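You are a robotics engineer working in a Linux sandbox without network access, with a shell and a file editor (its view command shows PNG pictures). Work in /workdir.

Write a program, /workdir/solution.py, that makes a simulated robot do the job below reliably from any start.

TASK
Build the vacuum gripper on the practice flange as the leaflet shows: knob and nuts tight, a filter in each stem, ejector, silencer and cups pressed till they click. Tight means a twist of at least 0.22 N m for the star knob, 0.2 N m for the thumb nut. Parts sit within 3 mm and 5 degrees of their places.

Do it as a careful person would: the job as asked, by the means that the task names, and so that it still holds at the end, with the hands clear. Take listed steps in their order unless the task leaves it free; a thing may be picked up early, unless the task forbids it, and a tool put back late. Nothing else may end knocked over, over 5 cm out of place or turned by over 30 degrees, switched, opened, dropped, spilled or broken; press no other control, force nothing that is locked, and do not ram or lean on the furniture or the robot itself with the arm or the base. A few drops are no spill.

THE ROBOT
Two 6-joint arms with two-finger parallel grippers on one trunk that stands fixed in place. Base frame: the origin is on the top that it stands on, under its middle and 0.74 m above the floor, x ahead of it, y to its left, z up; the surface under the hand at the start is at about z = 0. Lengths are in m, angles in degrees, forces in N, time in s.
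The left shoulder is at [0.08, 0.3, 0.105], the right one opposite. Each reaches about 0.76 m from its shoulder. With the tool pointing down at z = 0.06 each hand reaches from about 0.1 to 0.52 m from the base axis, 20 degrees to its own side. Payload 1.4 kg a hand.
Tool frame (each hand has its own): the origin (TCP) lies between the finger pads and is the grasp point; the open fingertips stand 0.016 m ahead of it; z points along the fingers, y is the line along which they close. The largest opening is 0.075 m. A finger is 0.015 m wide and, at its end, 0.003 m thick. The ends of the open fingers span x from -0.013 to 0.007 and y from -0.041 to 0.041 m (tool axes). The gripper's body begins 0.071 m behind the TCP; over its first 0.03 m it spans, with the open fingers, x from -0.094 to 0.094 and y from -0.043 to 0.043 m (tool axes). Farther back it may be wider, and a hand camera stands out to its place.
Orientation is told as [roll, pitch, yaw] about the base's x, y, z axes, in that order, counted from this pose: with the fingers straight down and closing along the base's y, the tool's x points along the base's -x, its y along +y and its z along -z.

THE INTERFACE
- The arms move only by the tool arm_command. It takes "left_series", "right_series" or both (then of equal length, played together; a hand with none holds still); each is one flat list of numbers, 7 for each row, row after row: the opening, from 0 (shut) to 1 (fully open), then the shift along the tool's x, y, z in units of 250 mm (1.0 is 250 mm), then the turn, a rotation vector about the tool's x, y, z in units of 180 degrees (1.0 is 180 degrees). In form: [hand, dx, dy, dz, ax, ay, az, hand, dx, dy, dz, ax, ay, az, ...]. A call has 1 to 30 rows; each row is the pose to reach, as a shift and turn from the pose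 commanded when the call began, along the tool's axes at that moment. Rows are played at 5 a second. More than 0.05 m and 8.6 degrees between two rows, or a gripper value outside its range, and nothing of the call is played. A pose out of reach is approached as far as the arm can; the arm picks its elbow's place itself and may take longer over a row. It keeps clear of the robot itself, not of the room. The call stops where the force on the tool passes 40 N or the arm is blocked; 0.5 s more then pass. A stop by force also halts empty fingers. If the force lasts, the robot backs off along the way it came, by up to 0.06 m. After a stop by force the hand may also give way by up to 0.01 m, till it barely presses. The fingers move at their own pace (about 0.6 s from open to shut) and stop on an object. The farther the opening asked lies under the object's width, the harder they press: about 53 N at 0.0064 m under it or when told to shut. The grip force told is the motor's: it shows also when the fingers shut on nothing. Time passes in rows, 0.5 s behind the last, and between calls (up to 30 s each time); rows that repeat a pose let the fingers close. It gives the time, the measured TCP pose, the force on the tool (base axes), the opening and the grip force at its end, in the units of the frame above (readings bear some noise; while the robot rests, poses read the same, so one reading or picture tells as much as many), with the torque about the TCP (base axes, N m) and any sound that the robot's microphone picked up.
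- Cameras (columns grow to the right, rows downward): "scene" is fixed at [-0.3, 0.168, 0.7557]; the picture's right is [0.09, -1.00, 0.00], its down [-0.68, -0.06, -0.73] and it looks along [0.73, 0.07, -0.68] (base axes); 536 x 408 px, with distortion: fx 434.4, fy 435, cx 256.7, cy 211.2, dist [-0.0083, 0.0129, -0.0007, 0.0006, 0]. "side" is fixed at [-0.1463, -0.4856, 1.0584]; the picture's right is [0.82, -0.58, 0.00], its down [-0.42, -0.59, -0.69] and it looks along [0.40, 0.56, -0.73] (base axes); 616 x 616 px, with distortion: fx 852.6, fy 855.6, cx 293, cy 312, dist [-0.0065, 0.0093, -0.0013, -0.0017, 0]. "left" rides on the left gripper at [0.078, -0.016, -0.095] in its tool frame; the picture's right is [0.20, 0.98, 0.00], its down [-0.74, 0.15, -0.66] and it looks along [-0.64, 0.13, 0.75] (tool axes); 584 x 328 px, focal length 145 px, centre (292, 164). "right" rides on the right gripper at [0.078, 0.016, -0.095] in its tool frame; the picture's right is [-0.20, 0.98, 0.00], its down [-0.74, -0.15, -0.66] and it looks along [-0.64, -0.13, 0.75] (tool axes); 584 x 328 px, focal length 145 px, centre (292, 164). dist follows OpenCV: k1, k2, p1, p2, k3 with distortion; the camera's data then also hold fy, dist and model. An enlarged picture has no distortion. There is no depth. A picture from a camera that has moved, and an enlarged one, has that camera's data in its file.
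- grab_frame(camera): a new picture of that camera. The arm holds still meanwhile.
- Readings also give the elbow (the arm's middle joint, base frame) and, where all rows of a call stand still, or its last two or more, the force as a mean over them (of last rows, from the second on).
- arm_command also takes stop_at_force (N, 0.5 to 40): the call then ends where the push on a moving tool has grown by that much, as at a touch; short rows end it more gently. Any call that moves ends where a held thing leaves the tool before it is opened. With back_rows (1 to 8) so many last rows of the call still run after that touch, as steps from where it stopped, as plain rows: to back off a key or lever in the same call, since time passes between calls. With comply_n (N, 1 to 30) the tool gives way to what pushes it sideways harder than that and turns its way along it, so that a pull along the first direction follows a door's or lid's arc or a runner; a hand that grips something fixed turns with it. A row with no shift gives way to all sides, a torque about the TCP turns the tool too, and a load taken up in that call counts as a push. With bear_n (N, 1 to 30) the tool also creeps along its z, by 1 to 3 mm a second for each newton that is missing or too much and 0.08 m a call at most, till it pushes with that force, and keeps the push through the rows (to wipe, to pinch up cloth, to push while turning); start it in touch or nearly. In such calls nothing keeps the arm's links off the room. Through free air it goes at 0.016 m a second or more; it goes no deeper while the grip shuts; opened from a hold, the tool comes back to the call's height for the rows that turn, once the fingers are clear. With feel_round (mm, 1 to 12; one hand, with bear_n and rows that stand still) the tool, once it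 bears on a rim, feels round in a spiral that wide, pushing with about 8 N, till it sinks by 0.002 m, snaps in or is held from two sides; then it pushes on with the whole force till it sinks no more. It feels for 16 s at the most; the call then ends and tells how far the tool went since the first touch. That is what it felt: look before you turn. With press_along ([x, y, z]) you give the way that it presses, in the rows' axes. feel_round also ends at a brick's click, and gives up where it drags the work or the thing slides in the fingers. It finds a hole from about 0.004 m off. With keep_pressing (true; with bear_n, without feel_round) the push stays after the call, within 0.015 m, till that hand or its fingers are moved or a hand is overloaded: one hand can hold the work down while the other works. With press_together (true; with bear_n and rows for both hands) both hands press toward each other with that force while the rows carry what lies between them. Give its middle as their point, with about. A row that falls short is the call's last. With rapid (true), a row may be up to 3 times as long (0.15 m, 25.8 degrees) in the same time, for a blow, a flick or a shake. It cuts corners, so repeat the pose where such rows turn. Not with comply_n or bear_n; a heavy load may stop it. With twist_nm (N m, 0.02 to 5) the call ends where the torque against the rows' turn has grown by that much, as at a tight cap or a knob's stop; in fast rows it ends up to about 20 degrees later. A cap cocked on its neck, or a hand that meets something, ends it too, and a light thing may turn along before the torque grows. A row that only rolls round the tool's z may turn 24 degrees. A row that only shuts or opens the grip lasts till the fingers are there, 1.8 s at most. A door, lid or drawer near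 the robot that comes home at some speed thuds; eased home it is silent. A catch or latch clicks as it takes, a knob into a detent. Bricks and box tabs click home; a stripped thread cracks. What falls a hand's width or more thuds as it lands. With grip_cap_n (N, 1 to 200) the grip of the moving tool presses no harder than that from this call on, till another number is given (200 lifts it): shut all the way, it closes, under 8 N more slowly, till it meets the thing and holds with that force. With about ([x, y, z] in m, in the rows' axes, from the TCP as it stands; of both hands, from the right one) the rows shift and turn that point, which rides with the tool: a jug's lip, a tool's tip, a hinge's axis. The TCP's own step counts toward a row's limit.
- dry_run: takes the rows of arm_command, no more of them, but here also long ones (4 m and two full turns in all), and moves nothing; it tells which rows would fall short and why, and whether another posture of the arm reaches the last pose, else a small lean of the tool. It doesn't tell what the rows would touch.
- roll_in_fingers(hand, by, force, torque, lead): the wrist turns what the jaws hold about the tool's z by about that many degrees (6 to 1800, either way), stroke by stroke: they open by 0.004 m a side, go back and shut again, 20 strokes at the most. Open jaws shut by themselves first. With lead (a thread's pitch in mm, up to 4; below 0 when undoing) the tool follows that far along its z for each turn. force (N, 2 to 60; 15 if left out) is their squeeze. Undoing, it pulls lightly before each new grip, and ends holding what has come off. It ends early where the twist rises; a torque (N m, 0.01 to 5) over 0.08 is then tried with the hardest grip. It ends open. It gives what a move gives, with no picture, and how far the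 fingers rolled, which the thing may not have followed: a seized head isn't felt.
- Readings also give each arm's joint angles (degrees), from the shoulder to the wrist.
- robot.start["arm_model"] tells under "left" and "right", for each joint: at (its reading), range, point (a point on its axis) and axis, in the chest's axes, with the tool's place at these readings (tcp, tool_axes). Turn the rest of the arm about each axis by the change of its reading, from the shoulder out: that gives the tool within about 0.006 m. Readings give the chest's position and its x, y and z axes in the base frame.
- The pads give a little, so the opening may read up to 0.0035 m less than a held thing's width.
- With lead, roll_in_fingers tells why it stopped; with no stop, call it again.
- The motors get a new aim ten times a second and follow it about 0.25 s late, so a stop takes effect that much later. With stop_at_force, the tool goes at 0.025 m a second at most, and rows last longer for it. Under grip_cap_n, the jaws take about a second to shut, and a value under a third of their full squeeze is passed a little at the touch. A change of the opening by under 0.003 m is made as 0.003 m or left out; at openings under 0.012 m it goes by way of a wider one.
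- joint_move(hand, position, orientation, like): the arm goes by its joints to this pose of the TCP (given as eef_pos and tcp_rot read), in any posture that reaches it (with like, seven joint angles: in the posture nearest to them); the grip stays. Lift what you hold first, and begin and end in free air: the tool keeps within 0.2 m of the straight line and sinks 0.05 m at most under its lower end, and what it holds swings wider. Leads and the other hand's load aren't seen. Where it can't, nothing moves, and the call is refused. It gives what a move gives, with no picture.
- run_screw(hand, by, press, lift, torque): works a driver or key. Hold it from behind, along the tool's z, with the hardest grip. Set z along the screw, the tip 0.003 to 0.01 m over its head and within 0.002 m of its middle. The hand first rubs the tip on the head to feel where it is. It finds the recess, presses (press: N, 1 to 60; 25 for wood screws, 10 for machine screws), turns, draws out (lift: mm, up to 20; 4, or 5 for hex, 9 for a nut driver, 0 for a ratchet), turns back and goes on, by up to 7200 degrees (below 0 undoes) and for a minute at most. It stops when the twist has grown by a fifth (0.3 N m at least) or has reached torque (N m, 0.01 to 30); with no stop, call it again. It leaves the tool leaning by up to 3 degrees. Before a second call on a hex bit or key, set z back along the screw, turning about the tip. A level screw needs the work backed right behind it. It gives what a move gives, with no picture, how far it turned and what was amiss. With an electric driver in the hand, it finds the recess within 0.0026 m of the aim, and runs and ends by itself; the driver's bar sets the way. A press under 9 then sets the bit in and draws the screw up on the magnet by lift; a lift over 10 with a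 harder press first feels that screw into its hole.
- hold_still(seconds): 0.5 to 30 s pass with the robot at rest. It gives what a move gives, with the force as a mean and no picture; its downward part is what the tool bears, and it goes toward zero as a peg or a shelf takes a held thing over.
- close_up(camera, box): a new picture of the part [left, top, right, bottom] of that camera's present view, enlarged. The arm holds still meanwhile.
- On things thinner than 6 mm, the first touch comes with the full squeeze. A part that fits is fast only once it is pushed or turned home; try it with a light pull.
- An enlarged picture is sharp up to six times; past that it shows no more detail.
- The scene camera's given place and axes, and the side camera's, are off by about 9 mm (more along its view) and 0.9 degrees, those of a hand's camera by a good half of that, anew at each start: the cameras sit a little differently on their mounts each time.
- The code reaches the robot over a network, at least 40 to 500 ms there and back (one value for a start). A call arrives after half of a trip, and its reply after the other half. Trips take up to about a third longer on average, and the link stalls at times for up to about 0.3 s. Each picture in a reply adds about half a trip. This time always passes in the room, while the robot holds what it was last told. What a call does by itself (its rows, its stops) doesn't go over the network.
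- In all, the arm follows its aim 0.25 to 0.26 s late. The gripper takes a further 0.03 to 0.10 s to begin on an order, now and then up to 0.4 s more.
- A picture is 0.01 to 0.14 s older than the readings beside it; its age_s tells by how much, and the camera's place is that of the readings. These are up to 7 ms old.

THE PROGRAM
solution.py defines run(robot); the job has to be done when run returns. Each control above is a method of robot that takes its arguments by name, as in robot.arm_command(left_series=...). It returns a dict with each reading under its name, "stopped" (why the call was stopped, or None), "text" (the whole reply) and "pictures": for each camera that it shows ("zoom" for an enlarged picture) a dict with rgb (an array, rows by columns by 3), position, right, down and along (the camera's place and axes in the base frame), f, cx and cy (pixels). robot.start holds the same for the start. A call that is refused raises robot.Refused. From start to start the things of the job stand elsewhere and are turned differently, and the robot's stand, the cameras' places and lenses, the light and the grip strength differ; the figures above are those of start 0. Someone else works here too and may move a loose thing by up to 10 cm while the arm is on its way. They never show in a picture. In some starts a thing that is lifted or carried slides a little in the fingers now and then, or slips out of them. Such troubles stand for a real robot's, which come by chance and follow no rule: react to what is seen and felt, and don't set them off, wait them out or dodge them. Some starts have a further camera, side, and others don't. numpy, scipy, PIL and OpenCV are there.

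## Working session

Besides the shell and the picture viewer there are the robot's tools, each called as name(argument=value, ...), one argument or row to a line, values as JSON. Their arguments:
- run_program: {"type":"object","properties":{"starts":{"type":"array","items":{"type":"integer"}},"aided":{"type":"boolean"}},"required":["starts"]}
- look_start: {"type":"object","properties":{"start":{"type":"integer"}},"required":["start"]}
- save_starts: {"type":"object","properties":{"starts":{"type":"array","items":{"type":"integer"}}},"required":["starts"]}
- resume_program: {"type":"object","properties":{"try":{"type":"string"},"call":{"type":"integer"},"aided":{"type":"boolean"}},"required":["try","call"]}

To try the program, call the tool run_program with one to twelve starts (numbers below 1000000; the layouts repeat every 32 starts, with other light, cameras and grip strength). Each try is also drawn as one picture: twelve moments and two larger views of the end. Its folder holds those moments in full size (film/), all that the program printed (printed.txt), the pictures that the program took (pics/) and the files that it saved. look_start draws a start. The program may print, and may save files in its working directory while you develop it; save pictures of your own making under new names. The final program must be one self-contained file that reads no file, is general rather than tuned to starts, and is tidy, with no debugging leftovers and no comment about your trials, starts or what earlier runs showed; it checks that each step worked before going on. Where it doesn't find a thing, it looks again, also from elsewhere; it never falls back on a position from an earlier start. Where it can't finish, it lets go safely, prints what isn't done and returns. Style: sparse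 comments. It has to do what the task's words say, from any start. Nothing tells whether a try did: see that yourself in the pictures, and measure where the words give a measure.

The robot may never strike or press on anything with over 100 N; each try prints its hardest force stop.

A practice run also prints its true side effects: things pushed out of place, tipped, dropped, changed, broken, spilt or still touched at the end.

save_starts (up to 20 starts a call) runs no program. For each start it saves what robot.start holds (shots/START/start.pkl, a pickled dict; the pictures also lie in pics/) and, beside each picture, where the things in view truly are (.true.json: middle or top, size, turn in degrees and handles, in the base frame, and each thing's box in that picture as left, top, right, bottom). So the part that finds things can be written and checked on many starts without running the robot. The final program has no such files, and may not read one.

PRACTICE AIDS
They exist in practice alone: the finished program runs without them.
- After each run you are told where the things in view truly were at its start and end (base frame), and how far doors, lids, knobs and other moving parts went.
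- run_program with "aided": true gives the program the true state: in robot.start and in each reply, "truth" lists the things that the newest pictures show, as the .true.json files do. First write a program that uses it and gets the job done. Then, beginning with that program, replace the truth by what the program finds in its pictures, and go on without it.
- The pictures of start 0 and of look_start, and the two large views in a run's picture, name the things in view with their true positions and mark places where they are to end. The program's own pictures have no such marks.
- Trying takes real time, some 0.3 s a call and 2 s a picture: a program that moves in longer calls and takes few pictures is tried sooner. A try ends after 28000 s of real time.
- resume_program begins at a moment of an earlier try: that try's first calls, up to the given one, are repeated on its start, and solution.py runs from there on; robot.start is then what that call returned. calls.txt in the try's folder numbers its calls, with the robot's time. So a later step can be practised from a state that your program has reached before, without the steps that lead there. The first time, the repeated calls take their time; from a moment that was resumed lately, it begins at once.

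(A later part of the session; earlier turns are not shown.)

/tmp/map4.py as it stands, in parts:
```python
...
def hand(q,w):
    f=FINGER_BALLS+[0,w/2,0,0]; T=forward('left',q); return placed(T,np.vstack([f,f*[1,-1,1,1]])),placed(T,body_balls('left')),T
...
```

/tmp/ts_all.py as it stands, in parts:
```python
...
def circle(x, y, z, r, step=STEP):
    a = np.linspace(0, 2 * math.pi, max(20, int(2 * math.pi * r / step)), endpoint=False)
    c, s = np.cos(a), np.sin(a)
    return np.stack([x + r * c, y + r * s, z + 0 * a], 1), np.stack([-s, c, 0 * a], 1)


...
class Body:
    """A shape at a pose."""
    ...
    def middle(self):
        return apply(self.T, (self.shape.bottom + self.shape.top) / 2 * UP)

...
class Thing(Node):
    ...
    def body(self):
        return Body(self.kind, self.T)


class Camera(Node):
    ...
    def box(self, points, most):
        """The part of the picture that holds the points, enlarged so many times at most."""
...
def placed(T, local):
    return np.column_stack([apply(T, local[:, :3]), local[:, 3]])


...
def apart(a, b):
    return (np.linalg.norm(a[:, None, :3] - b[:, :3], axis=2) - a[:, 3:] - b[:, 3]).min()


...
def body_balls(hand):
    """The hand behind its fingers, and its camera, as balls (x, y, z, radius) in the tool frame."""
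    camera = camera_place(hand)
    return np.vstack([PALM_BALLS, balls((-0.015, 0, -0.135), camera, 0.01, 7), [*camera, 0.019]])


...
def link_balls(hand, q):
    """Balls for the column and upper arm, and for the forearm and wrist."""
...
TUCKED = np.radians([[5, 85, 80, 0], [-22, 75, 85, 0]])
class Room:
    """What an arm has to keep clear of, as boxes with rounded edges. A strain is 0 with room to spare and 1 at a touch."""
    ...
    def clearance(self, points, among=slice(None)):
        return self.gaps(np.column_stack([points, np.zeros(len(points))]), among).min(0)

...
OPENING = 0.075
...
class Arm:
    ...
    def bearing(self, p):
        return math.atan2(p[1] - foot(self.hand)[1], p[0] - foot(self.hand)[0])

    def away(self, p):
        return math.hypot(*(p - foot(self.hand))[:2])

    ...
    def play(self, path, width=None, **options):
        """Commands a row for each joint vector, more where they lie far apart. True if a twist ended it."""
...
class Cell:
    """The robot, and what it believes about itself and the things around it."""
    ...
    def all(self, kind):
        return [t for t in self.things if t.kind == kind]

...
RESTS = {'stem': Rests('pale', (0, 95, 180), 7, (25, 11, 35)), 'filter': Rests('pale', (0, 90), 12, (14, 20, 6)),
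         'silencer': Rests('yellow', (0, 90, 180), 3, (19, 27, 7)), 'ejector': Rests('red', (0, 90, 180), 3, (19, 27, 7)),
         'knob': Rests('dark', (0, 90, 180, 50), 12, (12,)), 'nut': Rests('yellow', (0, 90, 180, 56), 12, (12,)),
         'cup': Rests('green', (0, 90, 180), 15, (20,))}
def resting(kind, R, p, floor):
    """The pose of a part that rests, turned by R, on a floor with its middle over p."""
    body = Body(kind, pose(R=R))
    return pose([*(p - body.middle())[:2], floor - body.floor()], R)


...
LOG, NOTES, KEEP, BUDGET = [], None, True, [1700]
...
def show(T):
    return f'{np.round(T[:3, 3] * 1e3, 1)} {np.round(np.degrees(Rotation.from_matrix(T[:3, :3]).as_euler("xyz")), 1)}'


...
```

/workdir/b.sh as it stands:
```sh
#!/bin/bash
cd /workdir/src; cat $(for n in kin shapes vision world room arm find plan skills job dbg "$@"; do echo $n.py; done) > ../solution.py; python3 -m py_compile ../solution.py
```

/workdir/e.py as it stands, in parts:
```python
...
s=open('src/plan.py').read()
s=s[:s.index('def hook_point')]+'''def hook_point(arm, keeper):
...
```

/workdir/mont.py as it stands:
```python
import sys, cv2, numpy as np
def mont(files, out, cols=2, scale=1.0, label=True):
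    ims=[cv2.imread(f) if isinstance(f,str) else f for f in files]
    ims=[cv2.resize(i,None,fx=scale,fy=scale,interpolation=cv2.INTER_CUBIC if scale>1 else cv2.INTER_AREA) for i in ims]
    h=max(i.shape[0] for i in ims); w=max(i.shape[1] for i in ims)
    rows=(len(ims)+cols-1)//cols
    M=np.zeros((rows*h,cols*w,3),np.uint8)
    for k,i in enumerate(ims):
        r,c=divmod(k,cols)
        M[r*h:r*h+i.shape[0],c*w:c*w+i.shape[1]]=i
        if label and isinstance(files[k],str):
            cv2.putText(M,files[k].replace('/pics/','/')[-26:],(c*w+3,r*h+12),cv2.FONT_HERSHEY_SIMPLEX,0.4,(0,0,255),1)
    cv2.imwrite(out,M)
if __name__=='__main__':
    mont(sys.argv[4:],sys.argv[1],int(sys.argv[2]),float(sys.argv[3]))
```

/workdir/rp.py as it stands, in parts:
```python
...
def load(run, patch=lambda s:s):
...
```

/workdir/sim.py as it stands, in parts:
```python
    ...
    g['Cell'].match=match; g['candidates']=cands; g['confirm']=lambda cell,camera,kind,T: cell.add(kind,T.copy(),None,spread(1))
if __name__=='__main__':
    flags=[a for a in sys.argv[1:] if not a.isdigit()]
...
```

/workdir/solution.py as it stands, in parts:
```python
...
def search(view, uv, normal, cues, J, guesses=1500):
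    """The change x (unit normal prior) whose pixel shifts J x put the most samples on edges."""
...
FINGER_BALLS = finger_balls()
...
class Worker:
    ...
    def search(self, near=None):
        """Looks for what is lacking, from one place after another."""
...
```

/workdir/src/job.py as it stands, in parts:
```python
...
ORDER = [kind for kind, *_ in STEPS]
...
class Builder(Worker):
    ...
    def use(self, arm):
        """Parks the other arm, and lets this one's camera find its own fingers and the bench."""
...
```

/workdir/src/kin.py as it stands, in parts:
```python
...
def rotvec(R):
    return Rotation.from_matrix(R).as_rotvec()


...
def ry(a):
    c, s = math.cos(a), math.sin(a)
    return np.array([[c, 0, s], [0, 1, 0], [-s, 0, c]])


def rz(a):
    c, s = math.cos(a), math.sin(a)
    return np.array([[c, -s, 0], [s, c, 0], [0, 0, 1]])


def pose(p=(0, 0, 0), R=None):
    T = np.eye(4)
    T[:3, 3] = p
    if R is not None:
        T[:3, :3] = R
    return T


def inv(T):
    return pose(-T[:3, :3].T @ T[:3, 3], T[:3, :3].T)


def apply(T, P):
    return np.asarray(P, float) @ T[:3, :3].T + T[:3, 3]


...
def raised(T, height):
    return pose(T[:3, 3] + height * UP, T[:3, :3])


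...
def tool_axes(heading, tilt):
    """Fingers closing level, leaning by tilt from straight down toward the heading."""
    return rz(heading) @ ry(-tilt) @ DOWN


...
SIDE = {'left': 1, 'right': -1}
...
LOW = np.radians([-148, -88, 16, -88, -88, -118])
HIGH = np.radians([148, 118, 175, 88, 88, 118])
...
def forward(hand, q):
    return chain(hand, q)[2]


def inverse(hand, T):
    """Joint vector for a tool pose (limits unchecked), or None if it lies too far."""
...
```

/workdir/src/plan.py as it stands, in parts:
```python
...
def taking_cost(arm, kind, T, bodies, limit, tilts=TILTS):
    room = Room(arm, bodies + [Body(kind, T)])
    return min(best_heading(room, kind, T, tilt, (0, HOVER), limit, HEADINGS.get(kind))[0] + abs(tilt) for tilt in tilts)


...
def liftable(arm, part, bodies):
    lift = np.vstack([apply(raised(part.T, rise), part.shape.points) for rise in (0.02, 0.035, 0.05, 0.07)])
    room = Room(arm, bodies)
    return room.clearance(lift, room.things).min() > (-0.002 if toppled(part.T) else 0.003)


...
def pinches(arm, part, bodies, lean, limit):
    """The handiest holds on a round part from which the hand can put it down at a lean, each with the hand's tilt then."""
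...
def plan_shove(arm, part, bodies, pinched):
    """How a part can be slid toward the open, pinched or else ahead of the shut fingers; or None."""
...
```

View /workdir/v/a.png

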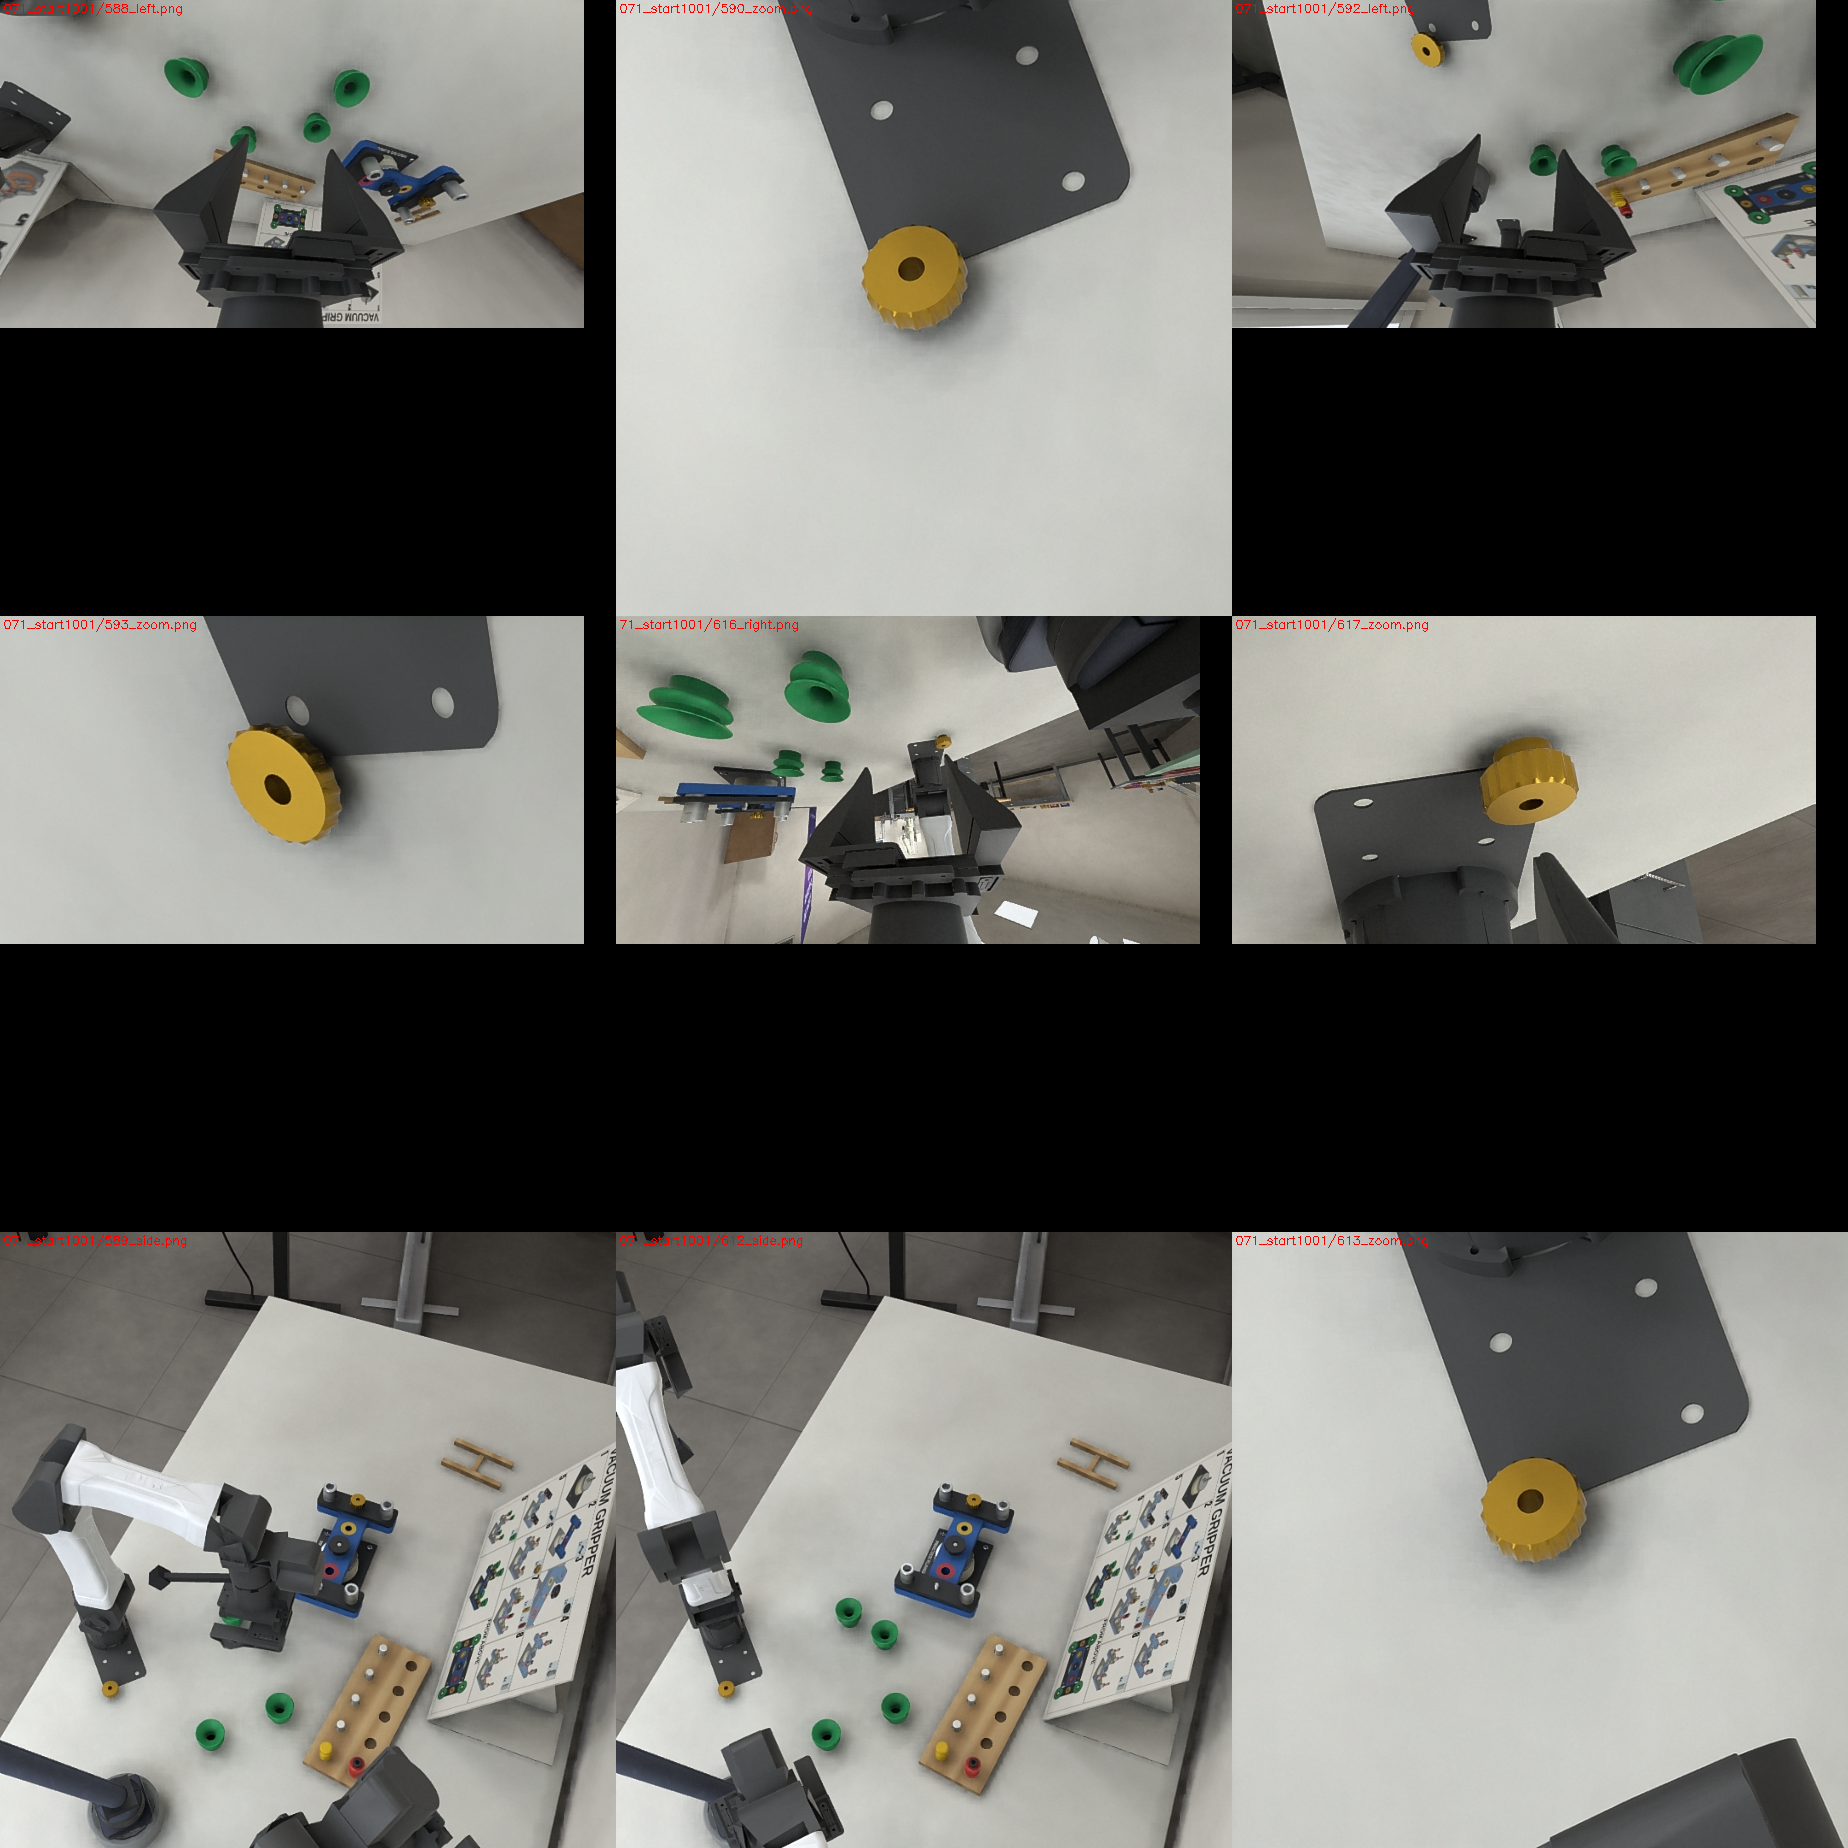

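```bash
cd /workdir && cat sv.py; sed -n 60,167p src/kin.py; grep -n "plinth" src/shapes.py
```

```text
import sys
kind,lean,how=sys.argv[1],int(sys.argv[2]),sys.argv[3]
sys.argv=['ts.py','065_start189','none']; exec(open('/workdir/ts.py').read())
b=g['restore']('065_start189',360); g['note']=lambda *a:None
fl=b.fitted[0]
for o in b.cell.arms: o.parked=False
seat=[s for s in b.seats if s.kind==kind][-1]
base=[fl.body()]+[t.body() for t in b.cell.all('tray')]+[Body(s.kind,s.T) for s in b.seats if s is not seat and ORDER.index(s.kind)<=ORDER.index(kind)]
rng=np.random.default_rng(1)
def ok(part):
    for a in b.cell.arms:
        if a.away(part.middle())>0.62: continue
        if not liftable(a,part,base): return False
        if lean==0:
            if taking_cost(a,kind,part.T,base,0.85)<math.inf: return True
        elif any(pinches(a,part,base,l,0.9) for l in (0,RESTS[kind].leans[1])): return True
    return False
t=time.time()
for y in np.arange(0.15,-0.2,-0.03):
    row=''
    for x in np.arange(-0.21,0.22,0.03):
        p=apply(fl.T,[x,y,0]); part=Body(kind,resting(kind,rz(rng.uniform(0,6.3))@ry(math.radians(lean)),p,0))
        if Room(b.main,base).clearance(apply(part.T,part.shape.points)).min()<0: row+=' #'; continue
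        if ok(part): row+=' .'; continue
        r='X'
        for step in (1,2,3):
            ps=None
            for pinched,a in itertools.product((True,False),b.cell.arms):
                ps=ps or a.away(p)<0.75 and plan_shove(a,part,base,pinched)
            if not ps: break
            d=ps.way; part=Body(kind,pose(d*(1-(not ps.opening)*0.018/np.linalg.norm(d)))@part.T); r='x'
            if ok(part): r=str(step) if ps.opening else 'abc'[step-1]; break
        row+=' '+r
    print('%5.2f'%y,row,flush=True)
print(kind,lean,time.time()-t)
def unit(v):
    return np.asarray(v, float) / np.linalg.norm(v)


def wrap(a):
    return (a + math.pi) % (2 * math.pi) - math.pi


def rpy_to_R(rpy):
    return Rotation.from_euler('xyz', rpy, degrees=True).as_matrix() @ DOWN


def yaw_of(T):
    return math.atan2(T[1, 0], T[0, 0])


def lean_of(T):
    return math.acos(max(-1.0, min(1.0, T[2, 2])))


def toppled(T):
    return lean_of(T) > 0.45


def raised(T, height):
    return pose(T[:3, 3] + height * UP, T[:3, :3])


def nudged(T, x, pivot=None):
    """A pose shifted by x[:3] and turned by x[3:] about the pivot, both in base axes."""
    pivot = T[:3, 3] if pivot is None else pivot
    R = rot(x[3:6])
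    return pose(pivot + x[:3] + R @ (T[:3, 3] - pivot), R @ T[:3, :3])


def gap(A, B):
    return np.r_[B[:3, 3] - A[:3, 3], rotvec(B[:3, :3] @ A[:3, :3].T)]


def between(A, B, share):
    return nudged(A, share * gap(A, B))


def tool_axes(heading, tilt):
    """Fingers closing level, leaning by tilt from straight down toward the heading."""
    return rz(heading) @ ry(-tilt) @ DOWN


# Joint vector: turn, shoulder, elbow, wrist pitch, wrist yaw, roll; radians, the same sense on both arms.
SIDE = {'left': 1, 'right': -1}
UPPER, FORE, FORE_BEND = 0.264, 0.25224, math.atan2(0.06, 0.245)
WRIST, HAND, CRANK = 0.074, 0.1663, 0.044
LOW = np.radians([-148, -88, 16, -88, -88, -118])
HIGH = np.radians([148, 118, 175, 88, 88, 118])


def foot(hand):
    return np.array([0.06, 0.3 * SIDE[hand], 0.105])


def camera_place(hand):
    return np.array([0.078, -0.016 * SIDE[hand], -0.095])


def joints_of(hand, angles):
    a, s = np.radians(angles), SIDE[hand]
    return np.array([-s * a[0], a[1], a[3], a[4], s * (a[5] - math.pi / 2), s * a[6]])


def chain(hand, q):
    """Points on the six joint axes, the axes, and the tool's pose."""
    R1 = rz(q[0])
    shoulder = foot(hand) + 0.02 * R1[:, 0]
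    elbow = shoulder + UPPER * (R1 @ ry(q[1]))[:, 2]
    wrist = elbow + FORE * (R1 @ ry(q[1] + q[2] - FORE_BEND))[:, 2]
    R4 = R1 @ ry(q[1] + q[2] + q[3])
    cross = wrist + WRIST * R4[:, 2]
    R5 = R4 @ rx(-q[4])
    R6 = R5 @ rz(-q[5])
    T = pose(cross + R6 @ [CRANK, 0, HAND], R6)
    points = np.array([foot(hand), shoulder, elbow, wrist, cross, cross])
    axes = np.array([UP, R1[:, 1], R1[:, 1], R1[:, 1], -R4[:, 0], -R5[:, 2]])
    return points, axes, T


def forward(hand, q):
    return chain(hand, q)[2]


def inverse(hand, T):
    """Joint vector for a tool pose (limits unchecked), or None if it lies too far."""
    R = T[:3, :3]
    c = T[:3, 3] - R @ [CRANK, 0, HAND] - foot(hand)
    q0 = math.atan2(c[1], c[0])
    L = rz(-q0) @ R
    q4 = math.asin(max(-1.0, min(1.0, L[1, 2])))
    pitch = math.atan2(L[0, 2], L[2, 2]) % (2 * math.pi)
    E = (ry(pitch) @ rx(-q4)).T @ L
    q5 = -math.atan2(E[1, 0], E[0, 0])
    r = math.hypot(c[0], c[1]) - 0.02 - WRIST * math.sin(pitch)
    h = c[2] - WRIST * math.cos(pitch)
    cos = (r * r + h * h - UPPER ** 2 - FORE ** 2) / (2 * UPPER * FORE)
    if abs(cos) > 1:
        return None
    bend = math.acos(cos)
    q1 = math.atan2(r, h) - math.atan2(FORE * math.sin(bend), UPPER + FORE * math.cos(bend))
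    q2 = bend + FORE_BEND
    return np.array([q0, q1, q2, pitch - q1 - q2, q4, q5])
152:    'plinth': Shape([Slab(None, 74, 204, 0, 12, step=10)]),
```

```bash
cd /workdir && cat > sv2.py <<'E'
import sys
kind,lean=sys.argv[1],int(sys.argv[2]); box=[float(v) for v in sys.argv[3:8]] or [-0.02,0.26,0.08,0.52,0.02]
sys.argv=['ts.py','065_start189','none']; exec(open('/workdir/ts.py').read())
b=g['restore']('065_start189',360); g['note']=lambda *a:None
fl=b.fitted[0]
for o in b.cell.arms:
    o.parked=True; o.tool.q=np.r_[SIDE[o.hand]*math.pi/2,TUCKED[1],0]; o.tool.read=forward(o.hand,o.tool.q)
    o.balls=(lambda o:lambda:np.vstack([*link_balls(o.hand,o.tool.q),placed(o.tool.read,body_balls(o.hand))]))(o)
seat=[s for s in b.seats if s.kind==kind][-1]
base=[fl.body()]+[t.body() for t in b.cell.all('tray')]+[Body(s.kind,s.T) for s in b.seats if s is not seat and ORDER.index(s.kind)<=ORDER.index(kind)]
rng=np.random.default_rng(1)
def ok(part):
    for a in b.cell.arms:
        if a.away(part.middle())>0.62: continue
        if not liftable(a,part,base): return False
        if lean==0:
            if taking_cost(a,kind,part.T,base,0.85)<math.inf: return a.hand[0]
        elif any(pinches(a,part,base,l,0.9) for l in (0,RESTS[kind].leans[1])): return a.hand[0]
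    return False
if __name__=='__main__':
  t=time.time()
  ys=np.arange(box[3],box[2]-1e-6,-box[4])
  print('     ',''.join('%3d'%round(y*100) for y in ys))
  for x in np.arange(box[1],box[0]-1e-6,-box[4]):
    row=''
    for y in ys:
        p=np.array([x,y,0]); part=Body(kind,resting(kind,rz(rng.uniform(0,6.3))@ry(math.radians(lean)),p,0))
        if Room(b.main,base).clearance(apply(part.T,part.shape.points)).min()<0: row+='  #'; continue
        r=ok(part)
        if r: row+='  '+('.' if r=='l' else ','); continue
        r='X'
        for step in (1,2,3):
            ps=None
            for pinched,a in itertools.product((True,False),b.cell.arms):
                ps=ps or a.away(p)<0.75 and plan_shove(a,part,base,pinched)
            if not ps: break
            d=ps.way; part=Body(kind,pose(d*(1-(not ps.opening)*0.018/np.linalg.norm(d)))@part.T); r='x'
            if ok(part): r=str(step) if ps.opening else 'abc'[step-1]; break
        row+='  '+r
    print('%5.2f'%x,row,flush=True)
  print(kind,lean,time.time()-t)
E
export OMP_NUM_THREADS=1; (python3 sv2.py nut 0 -0.02 0.26 0.04 0.52 0.03 > /tmp/a.txt 2>&1 & python3 sv2.py stem 95 -0.02 0.26 0.04 0.52 0.03 > /tmp/b.txt 2>&1; wait); cat /tmp/a.txt /tmp/b.txt
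```

```text
       52 49 46 43 40 37 34 31 28 25 22 19 16 13 10  7  4
 0.26   .  .  .  .  .  .  .  .  .  .  .  .  .  .  .  .  .
 0.23   .  .  .  .  .  .  .  .  .  .  .  .  .  .  .  .  .
 0.20   .  .  .  .  .  .  .  .  .  .  .  .  .  .  .  .  .
 0.17   .  .  .  .  .  .  .  .  .  .  .  .  .  .  .  .  .
 0.14   .  .  .  .  .  .  .  X  .  .  .  .  .  .  .  .  .
 0.11   .  .  .  .  .  X  X  X  X  X  .  .  .  .  .  .  .
 0.08   .  .  .  .  #  #  #  #  #  #  #  #  .  .  .  .  .
 0.05   .  .  .  .  #  #  #  #  #  #  #  #  .  .  .  .  #
 0.02   .  .  .  .  #  #  #  #  #  #  #  #  .  .  .  #  #
-0.01   .  .  .  .  .  X  X  X  X  X  X  .  .  .  .  #  #
nut 0 78.09807205200195
       52 49 46 43 40 37 34 31 28 25 22 19 16 13 10  7  4
 0.26   .  .  .  .  .  .  .  .  .  .  .  .  .  .  .  .  .
 0.23   .  .  .  .  .  .  .  .  .  .  .  .  .  .  .  .  .
 0.20   .  .  .  .  .  .  .  .  .  .  .  .  .  .  .  .  .
 0.17   .  .  .  .  .  .  .  .  1  .  .  .  .  .  .  .  .
 0.14   .  .  .  .  .  .  X  X  1  b  .  .  .  .  .  .  .
 0.11   .  .  .  .  .  #  #  #  #  X  #  .  .  .  .  .  .
 0.08   .  .  .  .  #  #  #  #  #  #  #  #  a  .  .  .  #
 0.05   .  .  .  .  #  #  #  #  #  #  #  #  .  .  a  #  #
 0.02   .  .  .  .  #  #  #  #  #  #  #  #  .  a  .  #  #
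-0.01   .  .  .  .  .  X  X  X  X  X  X  .  .  .  .  #  #
stem 95 45.28431725502014
```

```bash
cd /workdir && cat > src/q.py <<'E'


def main(robot):
    BUDGET[0] = 5000
    cell = Cell(robot); arm = cell.arms[0]; rng = np.random.default_rng(3); out = []
    arm.play([inverse('left', pose([0.2, 0.16, 0.16], tool_axes(-0.8, 0.1)))] * 2)
    t = time.time()
    while len(out) < 1100 and time.time() - t < 420:
        p = np.array([rng.uniform(-0.02, 0.17), rng.uniform(0.14, 0.36), rng.uniform(0.014, 0.035)])
        if abs(p[0] - 0.06) < 0.04 and abs(p[1] - 0.3) < 0.08: continue
        T = pose(p, tool_axes(arm.bearing(p) + rng.uniform(-2, 2), math.radians(rng.uniform(-35, 30))))
        qs = [inverse('left', raised(T, h)) for h in (0.09, 0)]
        if any(q is None or (q < LOW + 0.05).any() or (q > HIGH - 0.05).any() for q in qs): continue
        w = rng.choice([0.0, 0.025, 0.037])
        upper = link_balls('left', qs[1])[0]
        if apart(placed(T, body_balls('left')), upper[2:]) < 0.005: continue
        series = []
        for q in (arm.aim + (qs[0] - arm.aim) / 2, *qs):
            D = inv(arm.command) @ forward('left', q)
            series += [w / OPENING, *(D[:3, 3] / 0.25), *(rotvec(D[:3, :3]) / math.pi)]
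        try:
            r = robot.dry_run(left_series=[round(float(v), 6) for v in series])
        except robot.Refused as e:
            r = {'text': 'REFUSED ' + str(e)}
        out.append((T, qs[1], w, r['text']))
    pickle.dump(out, open('dry.pkl', 'wb'))
    for o in out[:6]: print(show(o[0]), o[3][:400])
E
./b.sh q
```

```text
(no output)
```

run_program(
  starts=[0],
  aided=true,
)

```text
start 0: the program ran to its end; ended at 141 s after 1101 calls; force stops 0; side effects: none; picture: runs/072_start0/film.png
truly, at the start (base frame, m): gripper frame middle [0.612, 0.511, 0.02], turned -167.0 degrees; cup stem middle [0.458, 0.109, 0.029], turned -120.0 degrees; filter middle [0.414, 0.134, 0.016], turned -120.0 degrees; cup stem middle [0.434, 0.067, 0.029], turned -120.0 degrees; filter middle [0.39, 0.092, 0.016], turned -120.0 degrees; cup stem middle [0.41, 0.026, 0.029], turned -120.0 degrees; filter middle [0.367, 0.05, 0.016], turned -120.0 degrees; cup stem middle [0.386, -0.016, 0.029], turned -120.0 degrees; filter middle [0.343, 0.009, 0.016], turned -120.0 degrees; keeper plate middle [0.754, 0.437, 0.016], turned -47.0 degrees; keeper plate middle [0.803, 0.384, 0.016], turned -47.0 degrees; star knob middle [0.214, 0.264, 0.008], turned -124.0 degrees; suction cup middle [0.334, 0.231, 0.018], turned -146.0 degrees; suction cup middle [0.301, 0.128, 0.018], turned -155.0 degrees; suction cup middle [0.226, 0.064, 0.018], turned -155.0 degrees; suction cup middle [0.169, -0.046, 0.018], turned -143.0 degrees
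truly, at the end (base frame, m): gripper frame middle [0.612, 0.511, 0.02], turned -167.0 degrees; cup stem middle [0.458, 0.109, 0.029], turned -120.0 degrees; filter middle [0.414, 0.134, 0.016], turned -120.0 degrees; cup stem middle [0.434, 0.067, 0.029], turned -120.0 degrees; filter middle [0.39, 0.092, 0.016], turned -120.0 degrees; cup stem middle [0.41, 0.026, 0.029], turned -120.0 degrees; filter middle [0.367, 0.05, 0.016], turned -120.0 degrees; cup stem middle [0.386, -0.016, 0.029], turned -120.0 degrees; filter middle [0.343, 0.009, 0.016], turned -120.0 degrees; keeper plate middle [0.754, 0.437, 0.016], turned -47.0 degrees; keeper plate middle [0.803, 0.384, 0.016], turned -47.0 degrees; star knob middle [0.214, 0.264, 0.008], turned -124.0 degrees; suction cup middle [0.334, 0.231, 0.018], turned -146.0 degrees; suction cup middle [0.301, 0.128, 0.018], turned -155.0 degrees; suction cup middle [0.226, 0.064, 0.018], turned -155.0 degrees; suction cup middle [0.169, -0.046, 0.018], turned -143.0 degrees
[119.6 165.   22.2] [180.   -7.  117.6] every row is in reach
[ 35.6 140.3  34.4] [180.  -14.6  35.1] left hand would fall short: row 2, 3 (row 2: the arm would meet the robot's body; short by 0.027 m and 16.0 degrees; no clear posture reaches the last pose from here; it does with the tool turned by [-2.0, -15.0, -3.0] degrees about the base axes)
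[157.  185.6  27.2] [180.   13.2  84. ] every row is in reach
[117.2 188.1  31.4] [-180.     9.4  153.2] every row is in reach
[112.7 204.2  32.3] [180.    1.5  67.3] left hand would fall short: row 3 (row 3: the arm would meet the robot's body; short by 0.044 m and 0.0 degrees; no clear posture reaches the last pose from here)
[130.1 151.9  21.8] [180.  -22.4  20.2] left hand would fall short: row 3 (row 3: the arm would meet the robot's body; short by 0.015 m and 0.0 degrees; no clear posture reaches the last pose from here; it does with the tool turned by [6.0, 13.0, 4.0] degrees about the base axes)
calls 1101 real 171 cpu 6
```

```bash
cd /workdir && cp old/final_071.py solution.py && cat > dr.py <<'E'
import sys
sys.argv=['ts.py','065_start189','none']; exec(open('/workdir/ts.py').read())
import collections
D=pickle.load(open('/workdir/runs/072_start0/dry.pkl','rb'))
print(collections.Counter(re.sub(r'[-\d.]+','#',t)[:110] for *_,t in D).most_common(8))
rows=[]
for T,q,w,t in D:
    ok='every row' in t
    only3=bool(re.search(r'short: row 3 \(',t)) and 'would meet' in t
    if not ok and not only3: continue
    short=float(re.search(r'short by ([\d.]+) m',t)[1]) if only3 else 0
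    rows.append((T,q,w,ok,short))
print(len(rows),sum(r[3] for r in rows))
def feats(T,q,w):
    finger=FINGER_BALLS+[0,w/2,0,0]; tips=placed(T,np.vstack([finger,finger*[1,-1,1,1]])); body=placed(T,body_balls('left')); upper=link_balls('left',q)[0]
    def box(s,h=(0.036,0.1,0.001),c=(0.06,0.3,0.001)):
        d=np.abs(s[:,:3]-c)-h; return (np.linalg.norm(np.maximum(d,0),axis=1)+np.minimum(d.max(1),0)-s[:,3]).min()
    return dict(tipplate=box(tips),palmplate=box(body[:-8]),camplate=box(body[-8:]),tipcol=apart(tips,upper[2:5]),palmcol=apart(body[:-8],upper[2:5]),camcol=apart(body[-8:],upper[2:5]),
      palmup=apart(body[:-8],upper[5:]),camup=apart(body[-8:],upper[5:]),palmheel=apart(body[:-8],upper[:2]),camheel=apart(body[-8:],upper[:2]),tipheel=apart(tips,upper[:2]),
      own=min(apart(body,upper)-0.017,apart(tips,upper[2:])-0.01))
if __name__=='__main__':
  F=[feats(*r[:3]) for r in rows]; ok=np.array([r[3] for r in rows])
  for k in F[0]:
    v=np.array([f[k] for f in F])*1e3
    print('%10s'%k,'ok pct 0,1,5,20:',np.percentile(v[ok],[0,1,5,20]).round(0),' refused pct 50,80,95,100:',np.percentile(v[~ok],[50,80,95,100]).round(0))
E
python3 dr.py
```

```text
[("left hand would fall short: row # (row #: the arm would meet the robot's body; short by # m and # degrees; no ", 570), ('every row is in reach', 436), ("left hand would fall short: row #, # (row #: the arm would meet the robot's body; short by # m and # degrees; ", 61), ("left hand would fall short: row # (row #: the arm would meet the robot's body; short by # m and # degrees; ano", 29), ('left hand would fall short: row #, # (row #: joint # at its end (# is at the shoulder); short by # m and # deg', 3), ('left hand would fall short: row #, # (row #: joint #, # at its end (# is at the shoulder); short by # m and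 # ', 1)]
1034 436
  tipplate ok pct 0,1,5,20: [11. 15. 26. 37.]  refused pct 50,80,95,100: [31. 44. 55. 69.]
 palmplate ok pct 0,1,5,20: [60. 70. 75. 83.]  refused pct 50,80,95,100: [ 78.  86.  93. 114.]
  camplate ok pct 0,1,5,20: [46. 51. 73. 95.]  refused pct 50,80,95,100: [114. 129. 140. 155.]
    tipcol ok pct 0,1,5,20: [36. 39. 50. 65.]  refused pct 50,80,95,100: [ 56.  74.  89. 114.]
   palmcol ok pct 0,1,5,20: [15. 30. 36. 52.]  refused pct 50,80,95,100: [ 42.  58.  79. 116.]
    camcol ok pct 0,1,5,20: [ 7. 11. 18. 32.]  refused pct 50,80,95,100: [ 69.  91. 106. 122.]
    palmup ok pct 0,1,5,20: [ 7. 20. 27. 42.]  refused pct 50,80,95,100: [ 33.  49.  69. 106.]
     camup ok pct 0,1,5,20: [ 6.  9. 12. 26.]  refused pct 50,80,95,100: [ 63.  84.  98. 112.]
  palmheel ok pct 0,1,5,20: [18. 23. 31. 39.]  refused pct 50,80,95,100: [22. 33. 50. 77.]
   camheel ok pct 0,1,5,20: [-26.  -8.  13.  39.]  refused pct 50,80,95,100: [ 69.  87.  97. 115.]
   tipheel ok pct 0,1,5,20: [ 6.  9. 20. 31.]  refused pct 50,80,95,100: [18. 30. 43. 62.]
       own ok pct 0,1,5,20: [-43. -25.  -8.   4.]  refused pct 50,80,95,100: [ 1. 11. 20. 45.]
```

```bash
cd /workdir && cat > dr2.py <<'E'
exec(open('/workdir/dr.py').read().split("if __name__")[0])
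from scipy.optimize import minimize, differential_evolution
Ts=np.array([r[0] for r in rows]); ok=np.array([r[3] for r in rows]); W=np.array([r[2] for r in rows]); S=np.array([r[4] for r in rows])
import matplotlib; matplotlib.use('Agg'); import matplotlib.pyplot as plt
fig,ax=plt.subplots(2,3,figsize=(16,10))
for a,c in zip(ax.flat,[(0,0,0),(0,0,-0.04),(-0.044,0,-0.07),(-0.044,0,-0.12),(-0.09,0,-0.07),(-0.044,0,-0.166)]):
    P=Ts[:,:3,3]+Ts[:,:3,:3]@np.array(c)
    a.scatter(P[ok,1],P[ok,0],c='g',s=8); a.scatter(P[~ok,1],P[~ok,0],c=np.where(S[~ok]<0.015,'orange','r'),s=8); a.set_title(str(c)); a.set_aspect('equal'); a.plot([0.2,0.4,0.4,0.2,0.2],[0.024,0.024,0.096,0.096,0.024],'k'); a.invert_xaxis()
plt.tight_layout(); plt.savefig('/workdir/v/a.png',dpi=80)
E
rm -f v/*.png; python3 dr2.py 2>&1 | tail -3
```

```text
    import matplotlib; matplotlib.use('Agg'); import matplotlib.pyplot as plt
    ^^^^^^^^^^^^^^^^^
ModuleNotFoundError: No module named 'matplotlib'
```

```bash
cd /workdir && cat > dr2.py <<'E'
exec(open('/workdir/dr.py').read().split("if __name__")[0])
from scipy.optimize import minimize, differential_evolution
Ts=np.array([r[0] for r in rows]); ok=np.array([r[3] for r in rows]); W=np.array([r[2] for r in rows]); S=np.array([r[4] for r in rows])
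if __name__=='__main__':
  ims=[]
  for c in [(0,0,0),(0,0,-0.04),(-0.044,0,-0.07),(-0.044,0,-0.12),(-0.09,0,-0.07),(-0.044,0,-0.166)]:
    P=Ts[:,:3,3]+Ts[:,:3,:3]@np.array(c); im=np.full((480,480,3),255,np.uint8)
    uv=lambda x,y:(int((0.42-y)*1200),int((0.3-x)*1200))
    for p,o,s in zip(P,ok,S): cv2.circle(im,uv(*p[:2]),2,(0,160,0) if o else (0,160,255) if s<0.015 else (0,0,255),-1)
    cv2.rectangle(im,uv(0.024,0.2),uv(0.096,0.4),0,1); cv2.circle(im,uv(0,0),60,0,1); cv2.putText(im,str(c),(5,15),0,0.5,0); ims.append(im)
  cv2.imwrite('/workdir/v/a.png',np.vstack([np.hstack(ims[:3]),np.hstack(ims[3:])]))
E
python3 dr2.py 2>&1 | tail -3
```

```text
[("left hand would fall short: row # (row #: the arm would meet the robot's body; short by # m and # degrees; no ", 570), ('every row is in reach', 436), ("left hand would fall short: row #, # (row #: the arm would meet the robot's body; short by # m and # degrees; ", 61), ("left hand would fall short: row # (row #: the arm would meet the robot's body; short by # m and # degrees; ano", 29), ('left hand would fall short: row #, # (row #: joint # at its end (# is at the shoulder); short by # m and # deg', 3), ('left hand would fall short: row #, # (row #: joint #, # at its end (# is at the shoulder); short by # m and # ', 1)]
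1034 436
```

View /workdir/v/a.png

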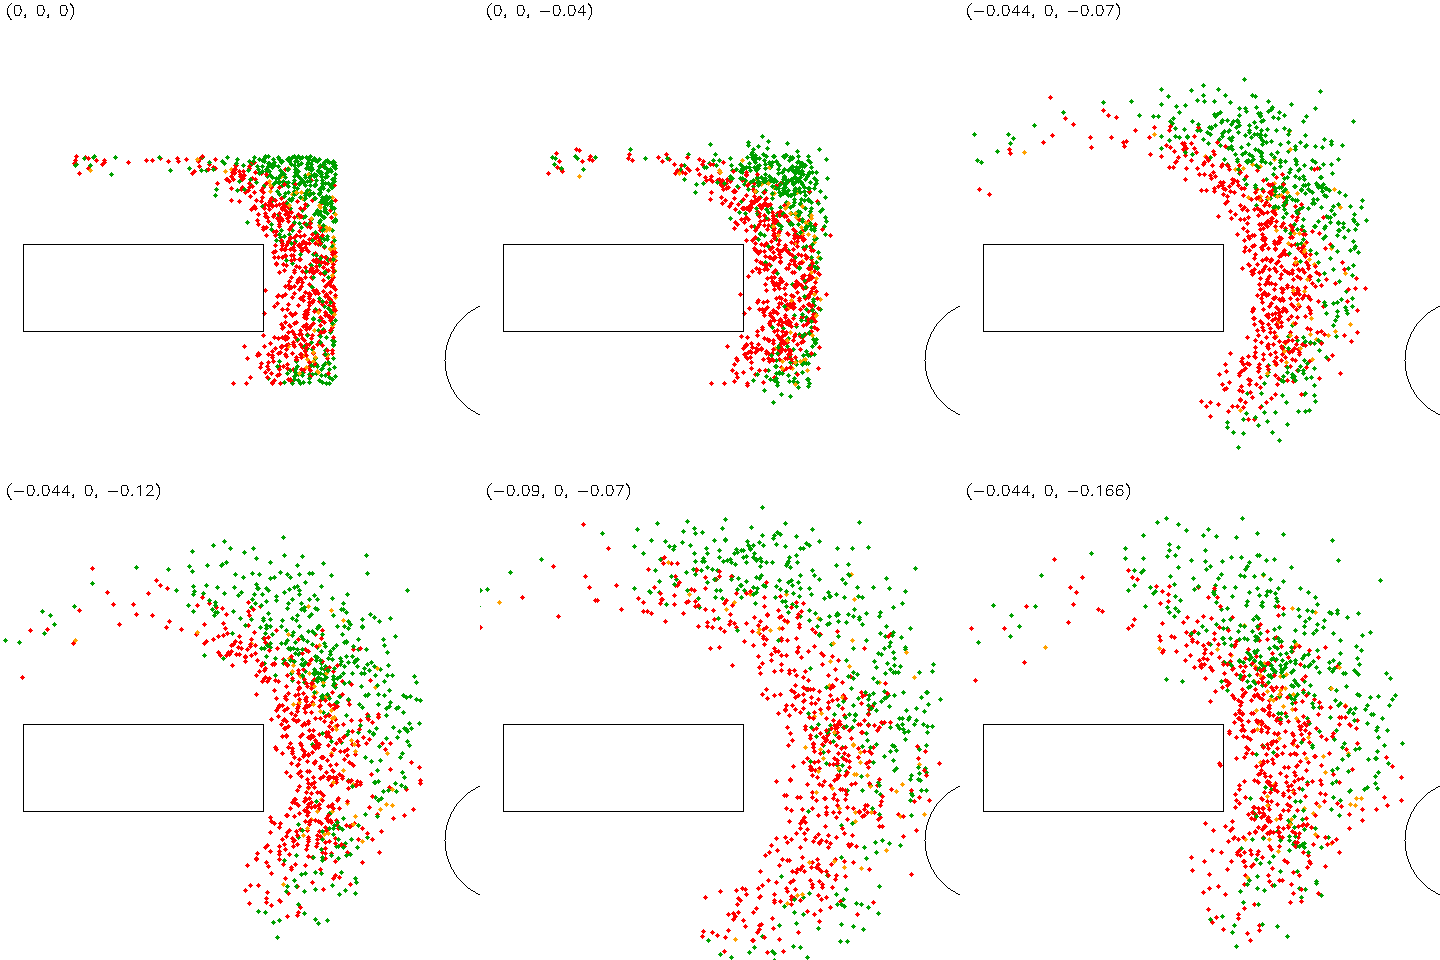

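```bash
cd /workdir && cat > dr3.py <<'E'
__name__='x'; exec(open('/workdir/dr2.py').read())
Q=np.array([r[1] for r in rows])
def seg(P,L,h): d=P-[0.06,0.3,h]; d[...,1]=np.maximum(np.abs(d[...,1])-L,0); return np.linalg.norm(d,axis=-1)
def model(v):
    L,h=v[:2]; out=[]
    for x,y,z,R in v[2:].reshape(-1,4):
        for s in (1,-1): out.append(seg(Ts[:,:3,3]+Ts[:,:3,:3]@np.array([x,s*y,z]),L,h)-R)
    return np.min(out,0)
def loss(v): m=model(v)*np.where(ok,1,-1); return np.mean(np.minimum(np.logaddexp(0,-m/0.002),4))
for n in (1,2,3):
    r=differential_evolution(loss,[(0,0.12),(-0.05,0.12)]+[(-0.1,0.09),(0,0.05),(-0.17,0.01),(0,0.2)]*n,seed=1,maxiter=300,popsize=12,tol=1e-4,polish=True)
    m=model(r.x); print(n,(r.x*1e3).round(0),'loss %.3f'%r.fun,'acc %.3f'%((m>0)==ok).mean(),'refused pct',np.percentile(m[~ok]*1e3,[90,95,99,100]).round(0),'ok',np.percentile(m[ok]*1e3,[0,1,5,10]).round(0))
E
OMP_NUM_THREADS=1 python3 dr3.py 2>&1 | tail -3
```

```text
1 [ 60.  27.  -9.  33. -33.  82.] loss 0.320 acc 0.894 refused pct [ 3. 12. 36. 42.] ok [-8. -6. -2.  1.]
2 [ 58.  23.  11.  50. -19.  59. -34.  10. -42. 107.] loss 0.281 acc 0.904 refused pct [ 1. 11. 35. 45.] ok [-9. -5. -1.  1.]
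3 [  58.   22.   11.   50.  -19.   60.  -36.    9.  -40.  108.  -33.   21. -160.   66.] loss 0.281 acc 0.901 refused pct [ 1. 11. 36. 45.] ok [-9. -5. -1.  1.]
```

```bash
cd /workdir && cat > kf.py <<'E'
import pickle,cv2,numpy as np,re,sys
from mont import mont
ims=[]
for spec in sys.argv[1:]:
    run,kind=spec.split(':'); d=f'/workdir/runs/070_start{run}'
    n=int(re.search(r'\[(\d+) \d+\] DROPPED '+kind,open(d+'/notes.txt').read())[1])
    L=[(k,nm,a,r) for k,nm,a,r in pickle.load(open(d+'/log.pkl','rb')) if k>n]
    got=0
    for cam in ('side','scene'):
        c=[(k,r) for k,nm,a,r in L if nm=='grab_frame' and a['camera']==cam]
        if c:
            k,r=c[min(2,len(c)-1)]; p=r['pictures'][cam]; im=cv2.imdecode(p['rgb'],1)[:,:,::-1].copy()
            C=np.array([p['right'],p['down'],p['along']])@(np.array([0.42,0.22,0.03])-p['position']); u=(p['f']*C[:2]/C[2]+[p['cx'],p['cy']]).astype(int); R=int(0.27*p['f']/C[2])
            im=np.pad(im,((R,R),(R,R),(0,0)))[u[1]:u[1]+2*R,u[0]:u[0]+2*R]; im=cv2.resize(im,(460,460),interpolation=cv2.INTER_CUBIC)
            cv2.putText(im,f'{spec} {cam} {k}',(3,14),0,0.5,(0,0,255),1); ims.append(im); break
mont(ims,'/workdir/v/a.png',4)
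E
rm -f v/*.png; python3 kf.py 192:keeper 193:keeper 203:keeper 194:keeper 198:keeper 201:keeper 202:keeper 192:nut 196:nut 203:nut 198:stem 195:filter
```

```text
(no output)
```

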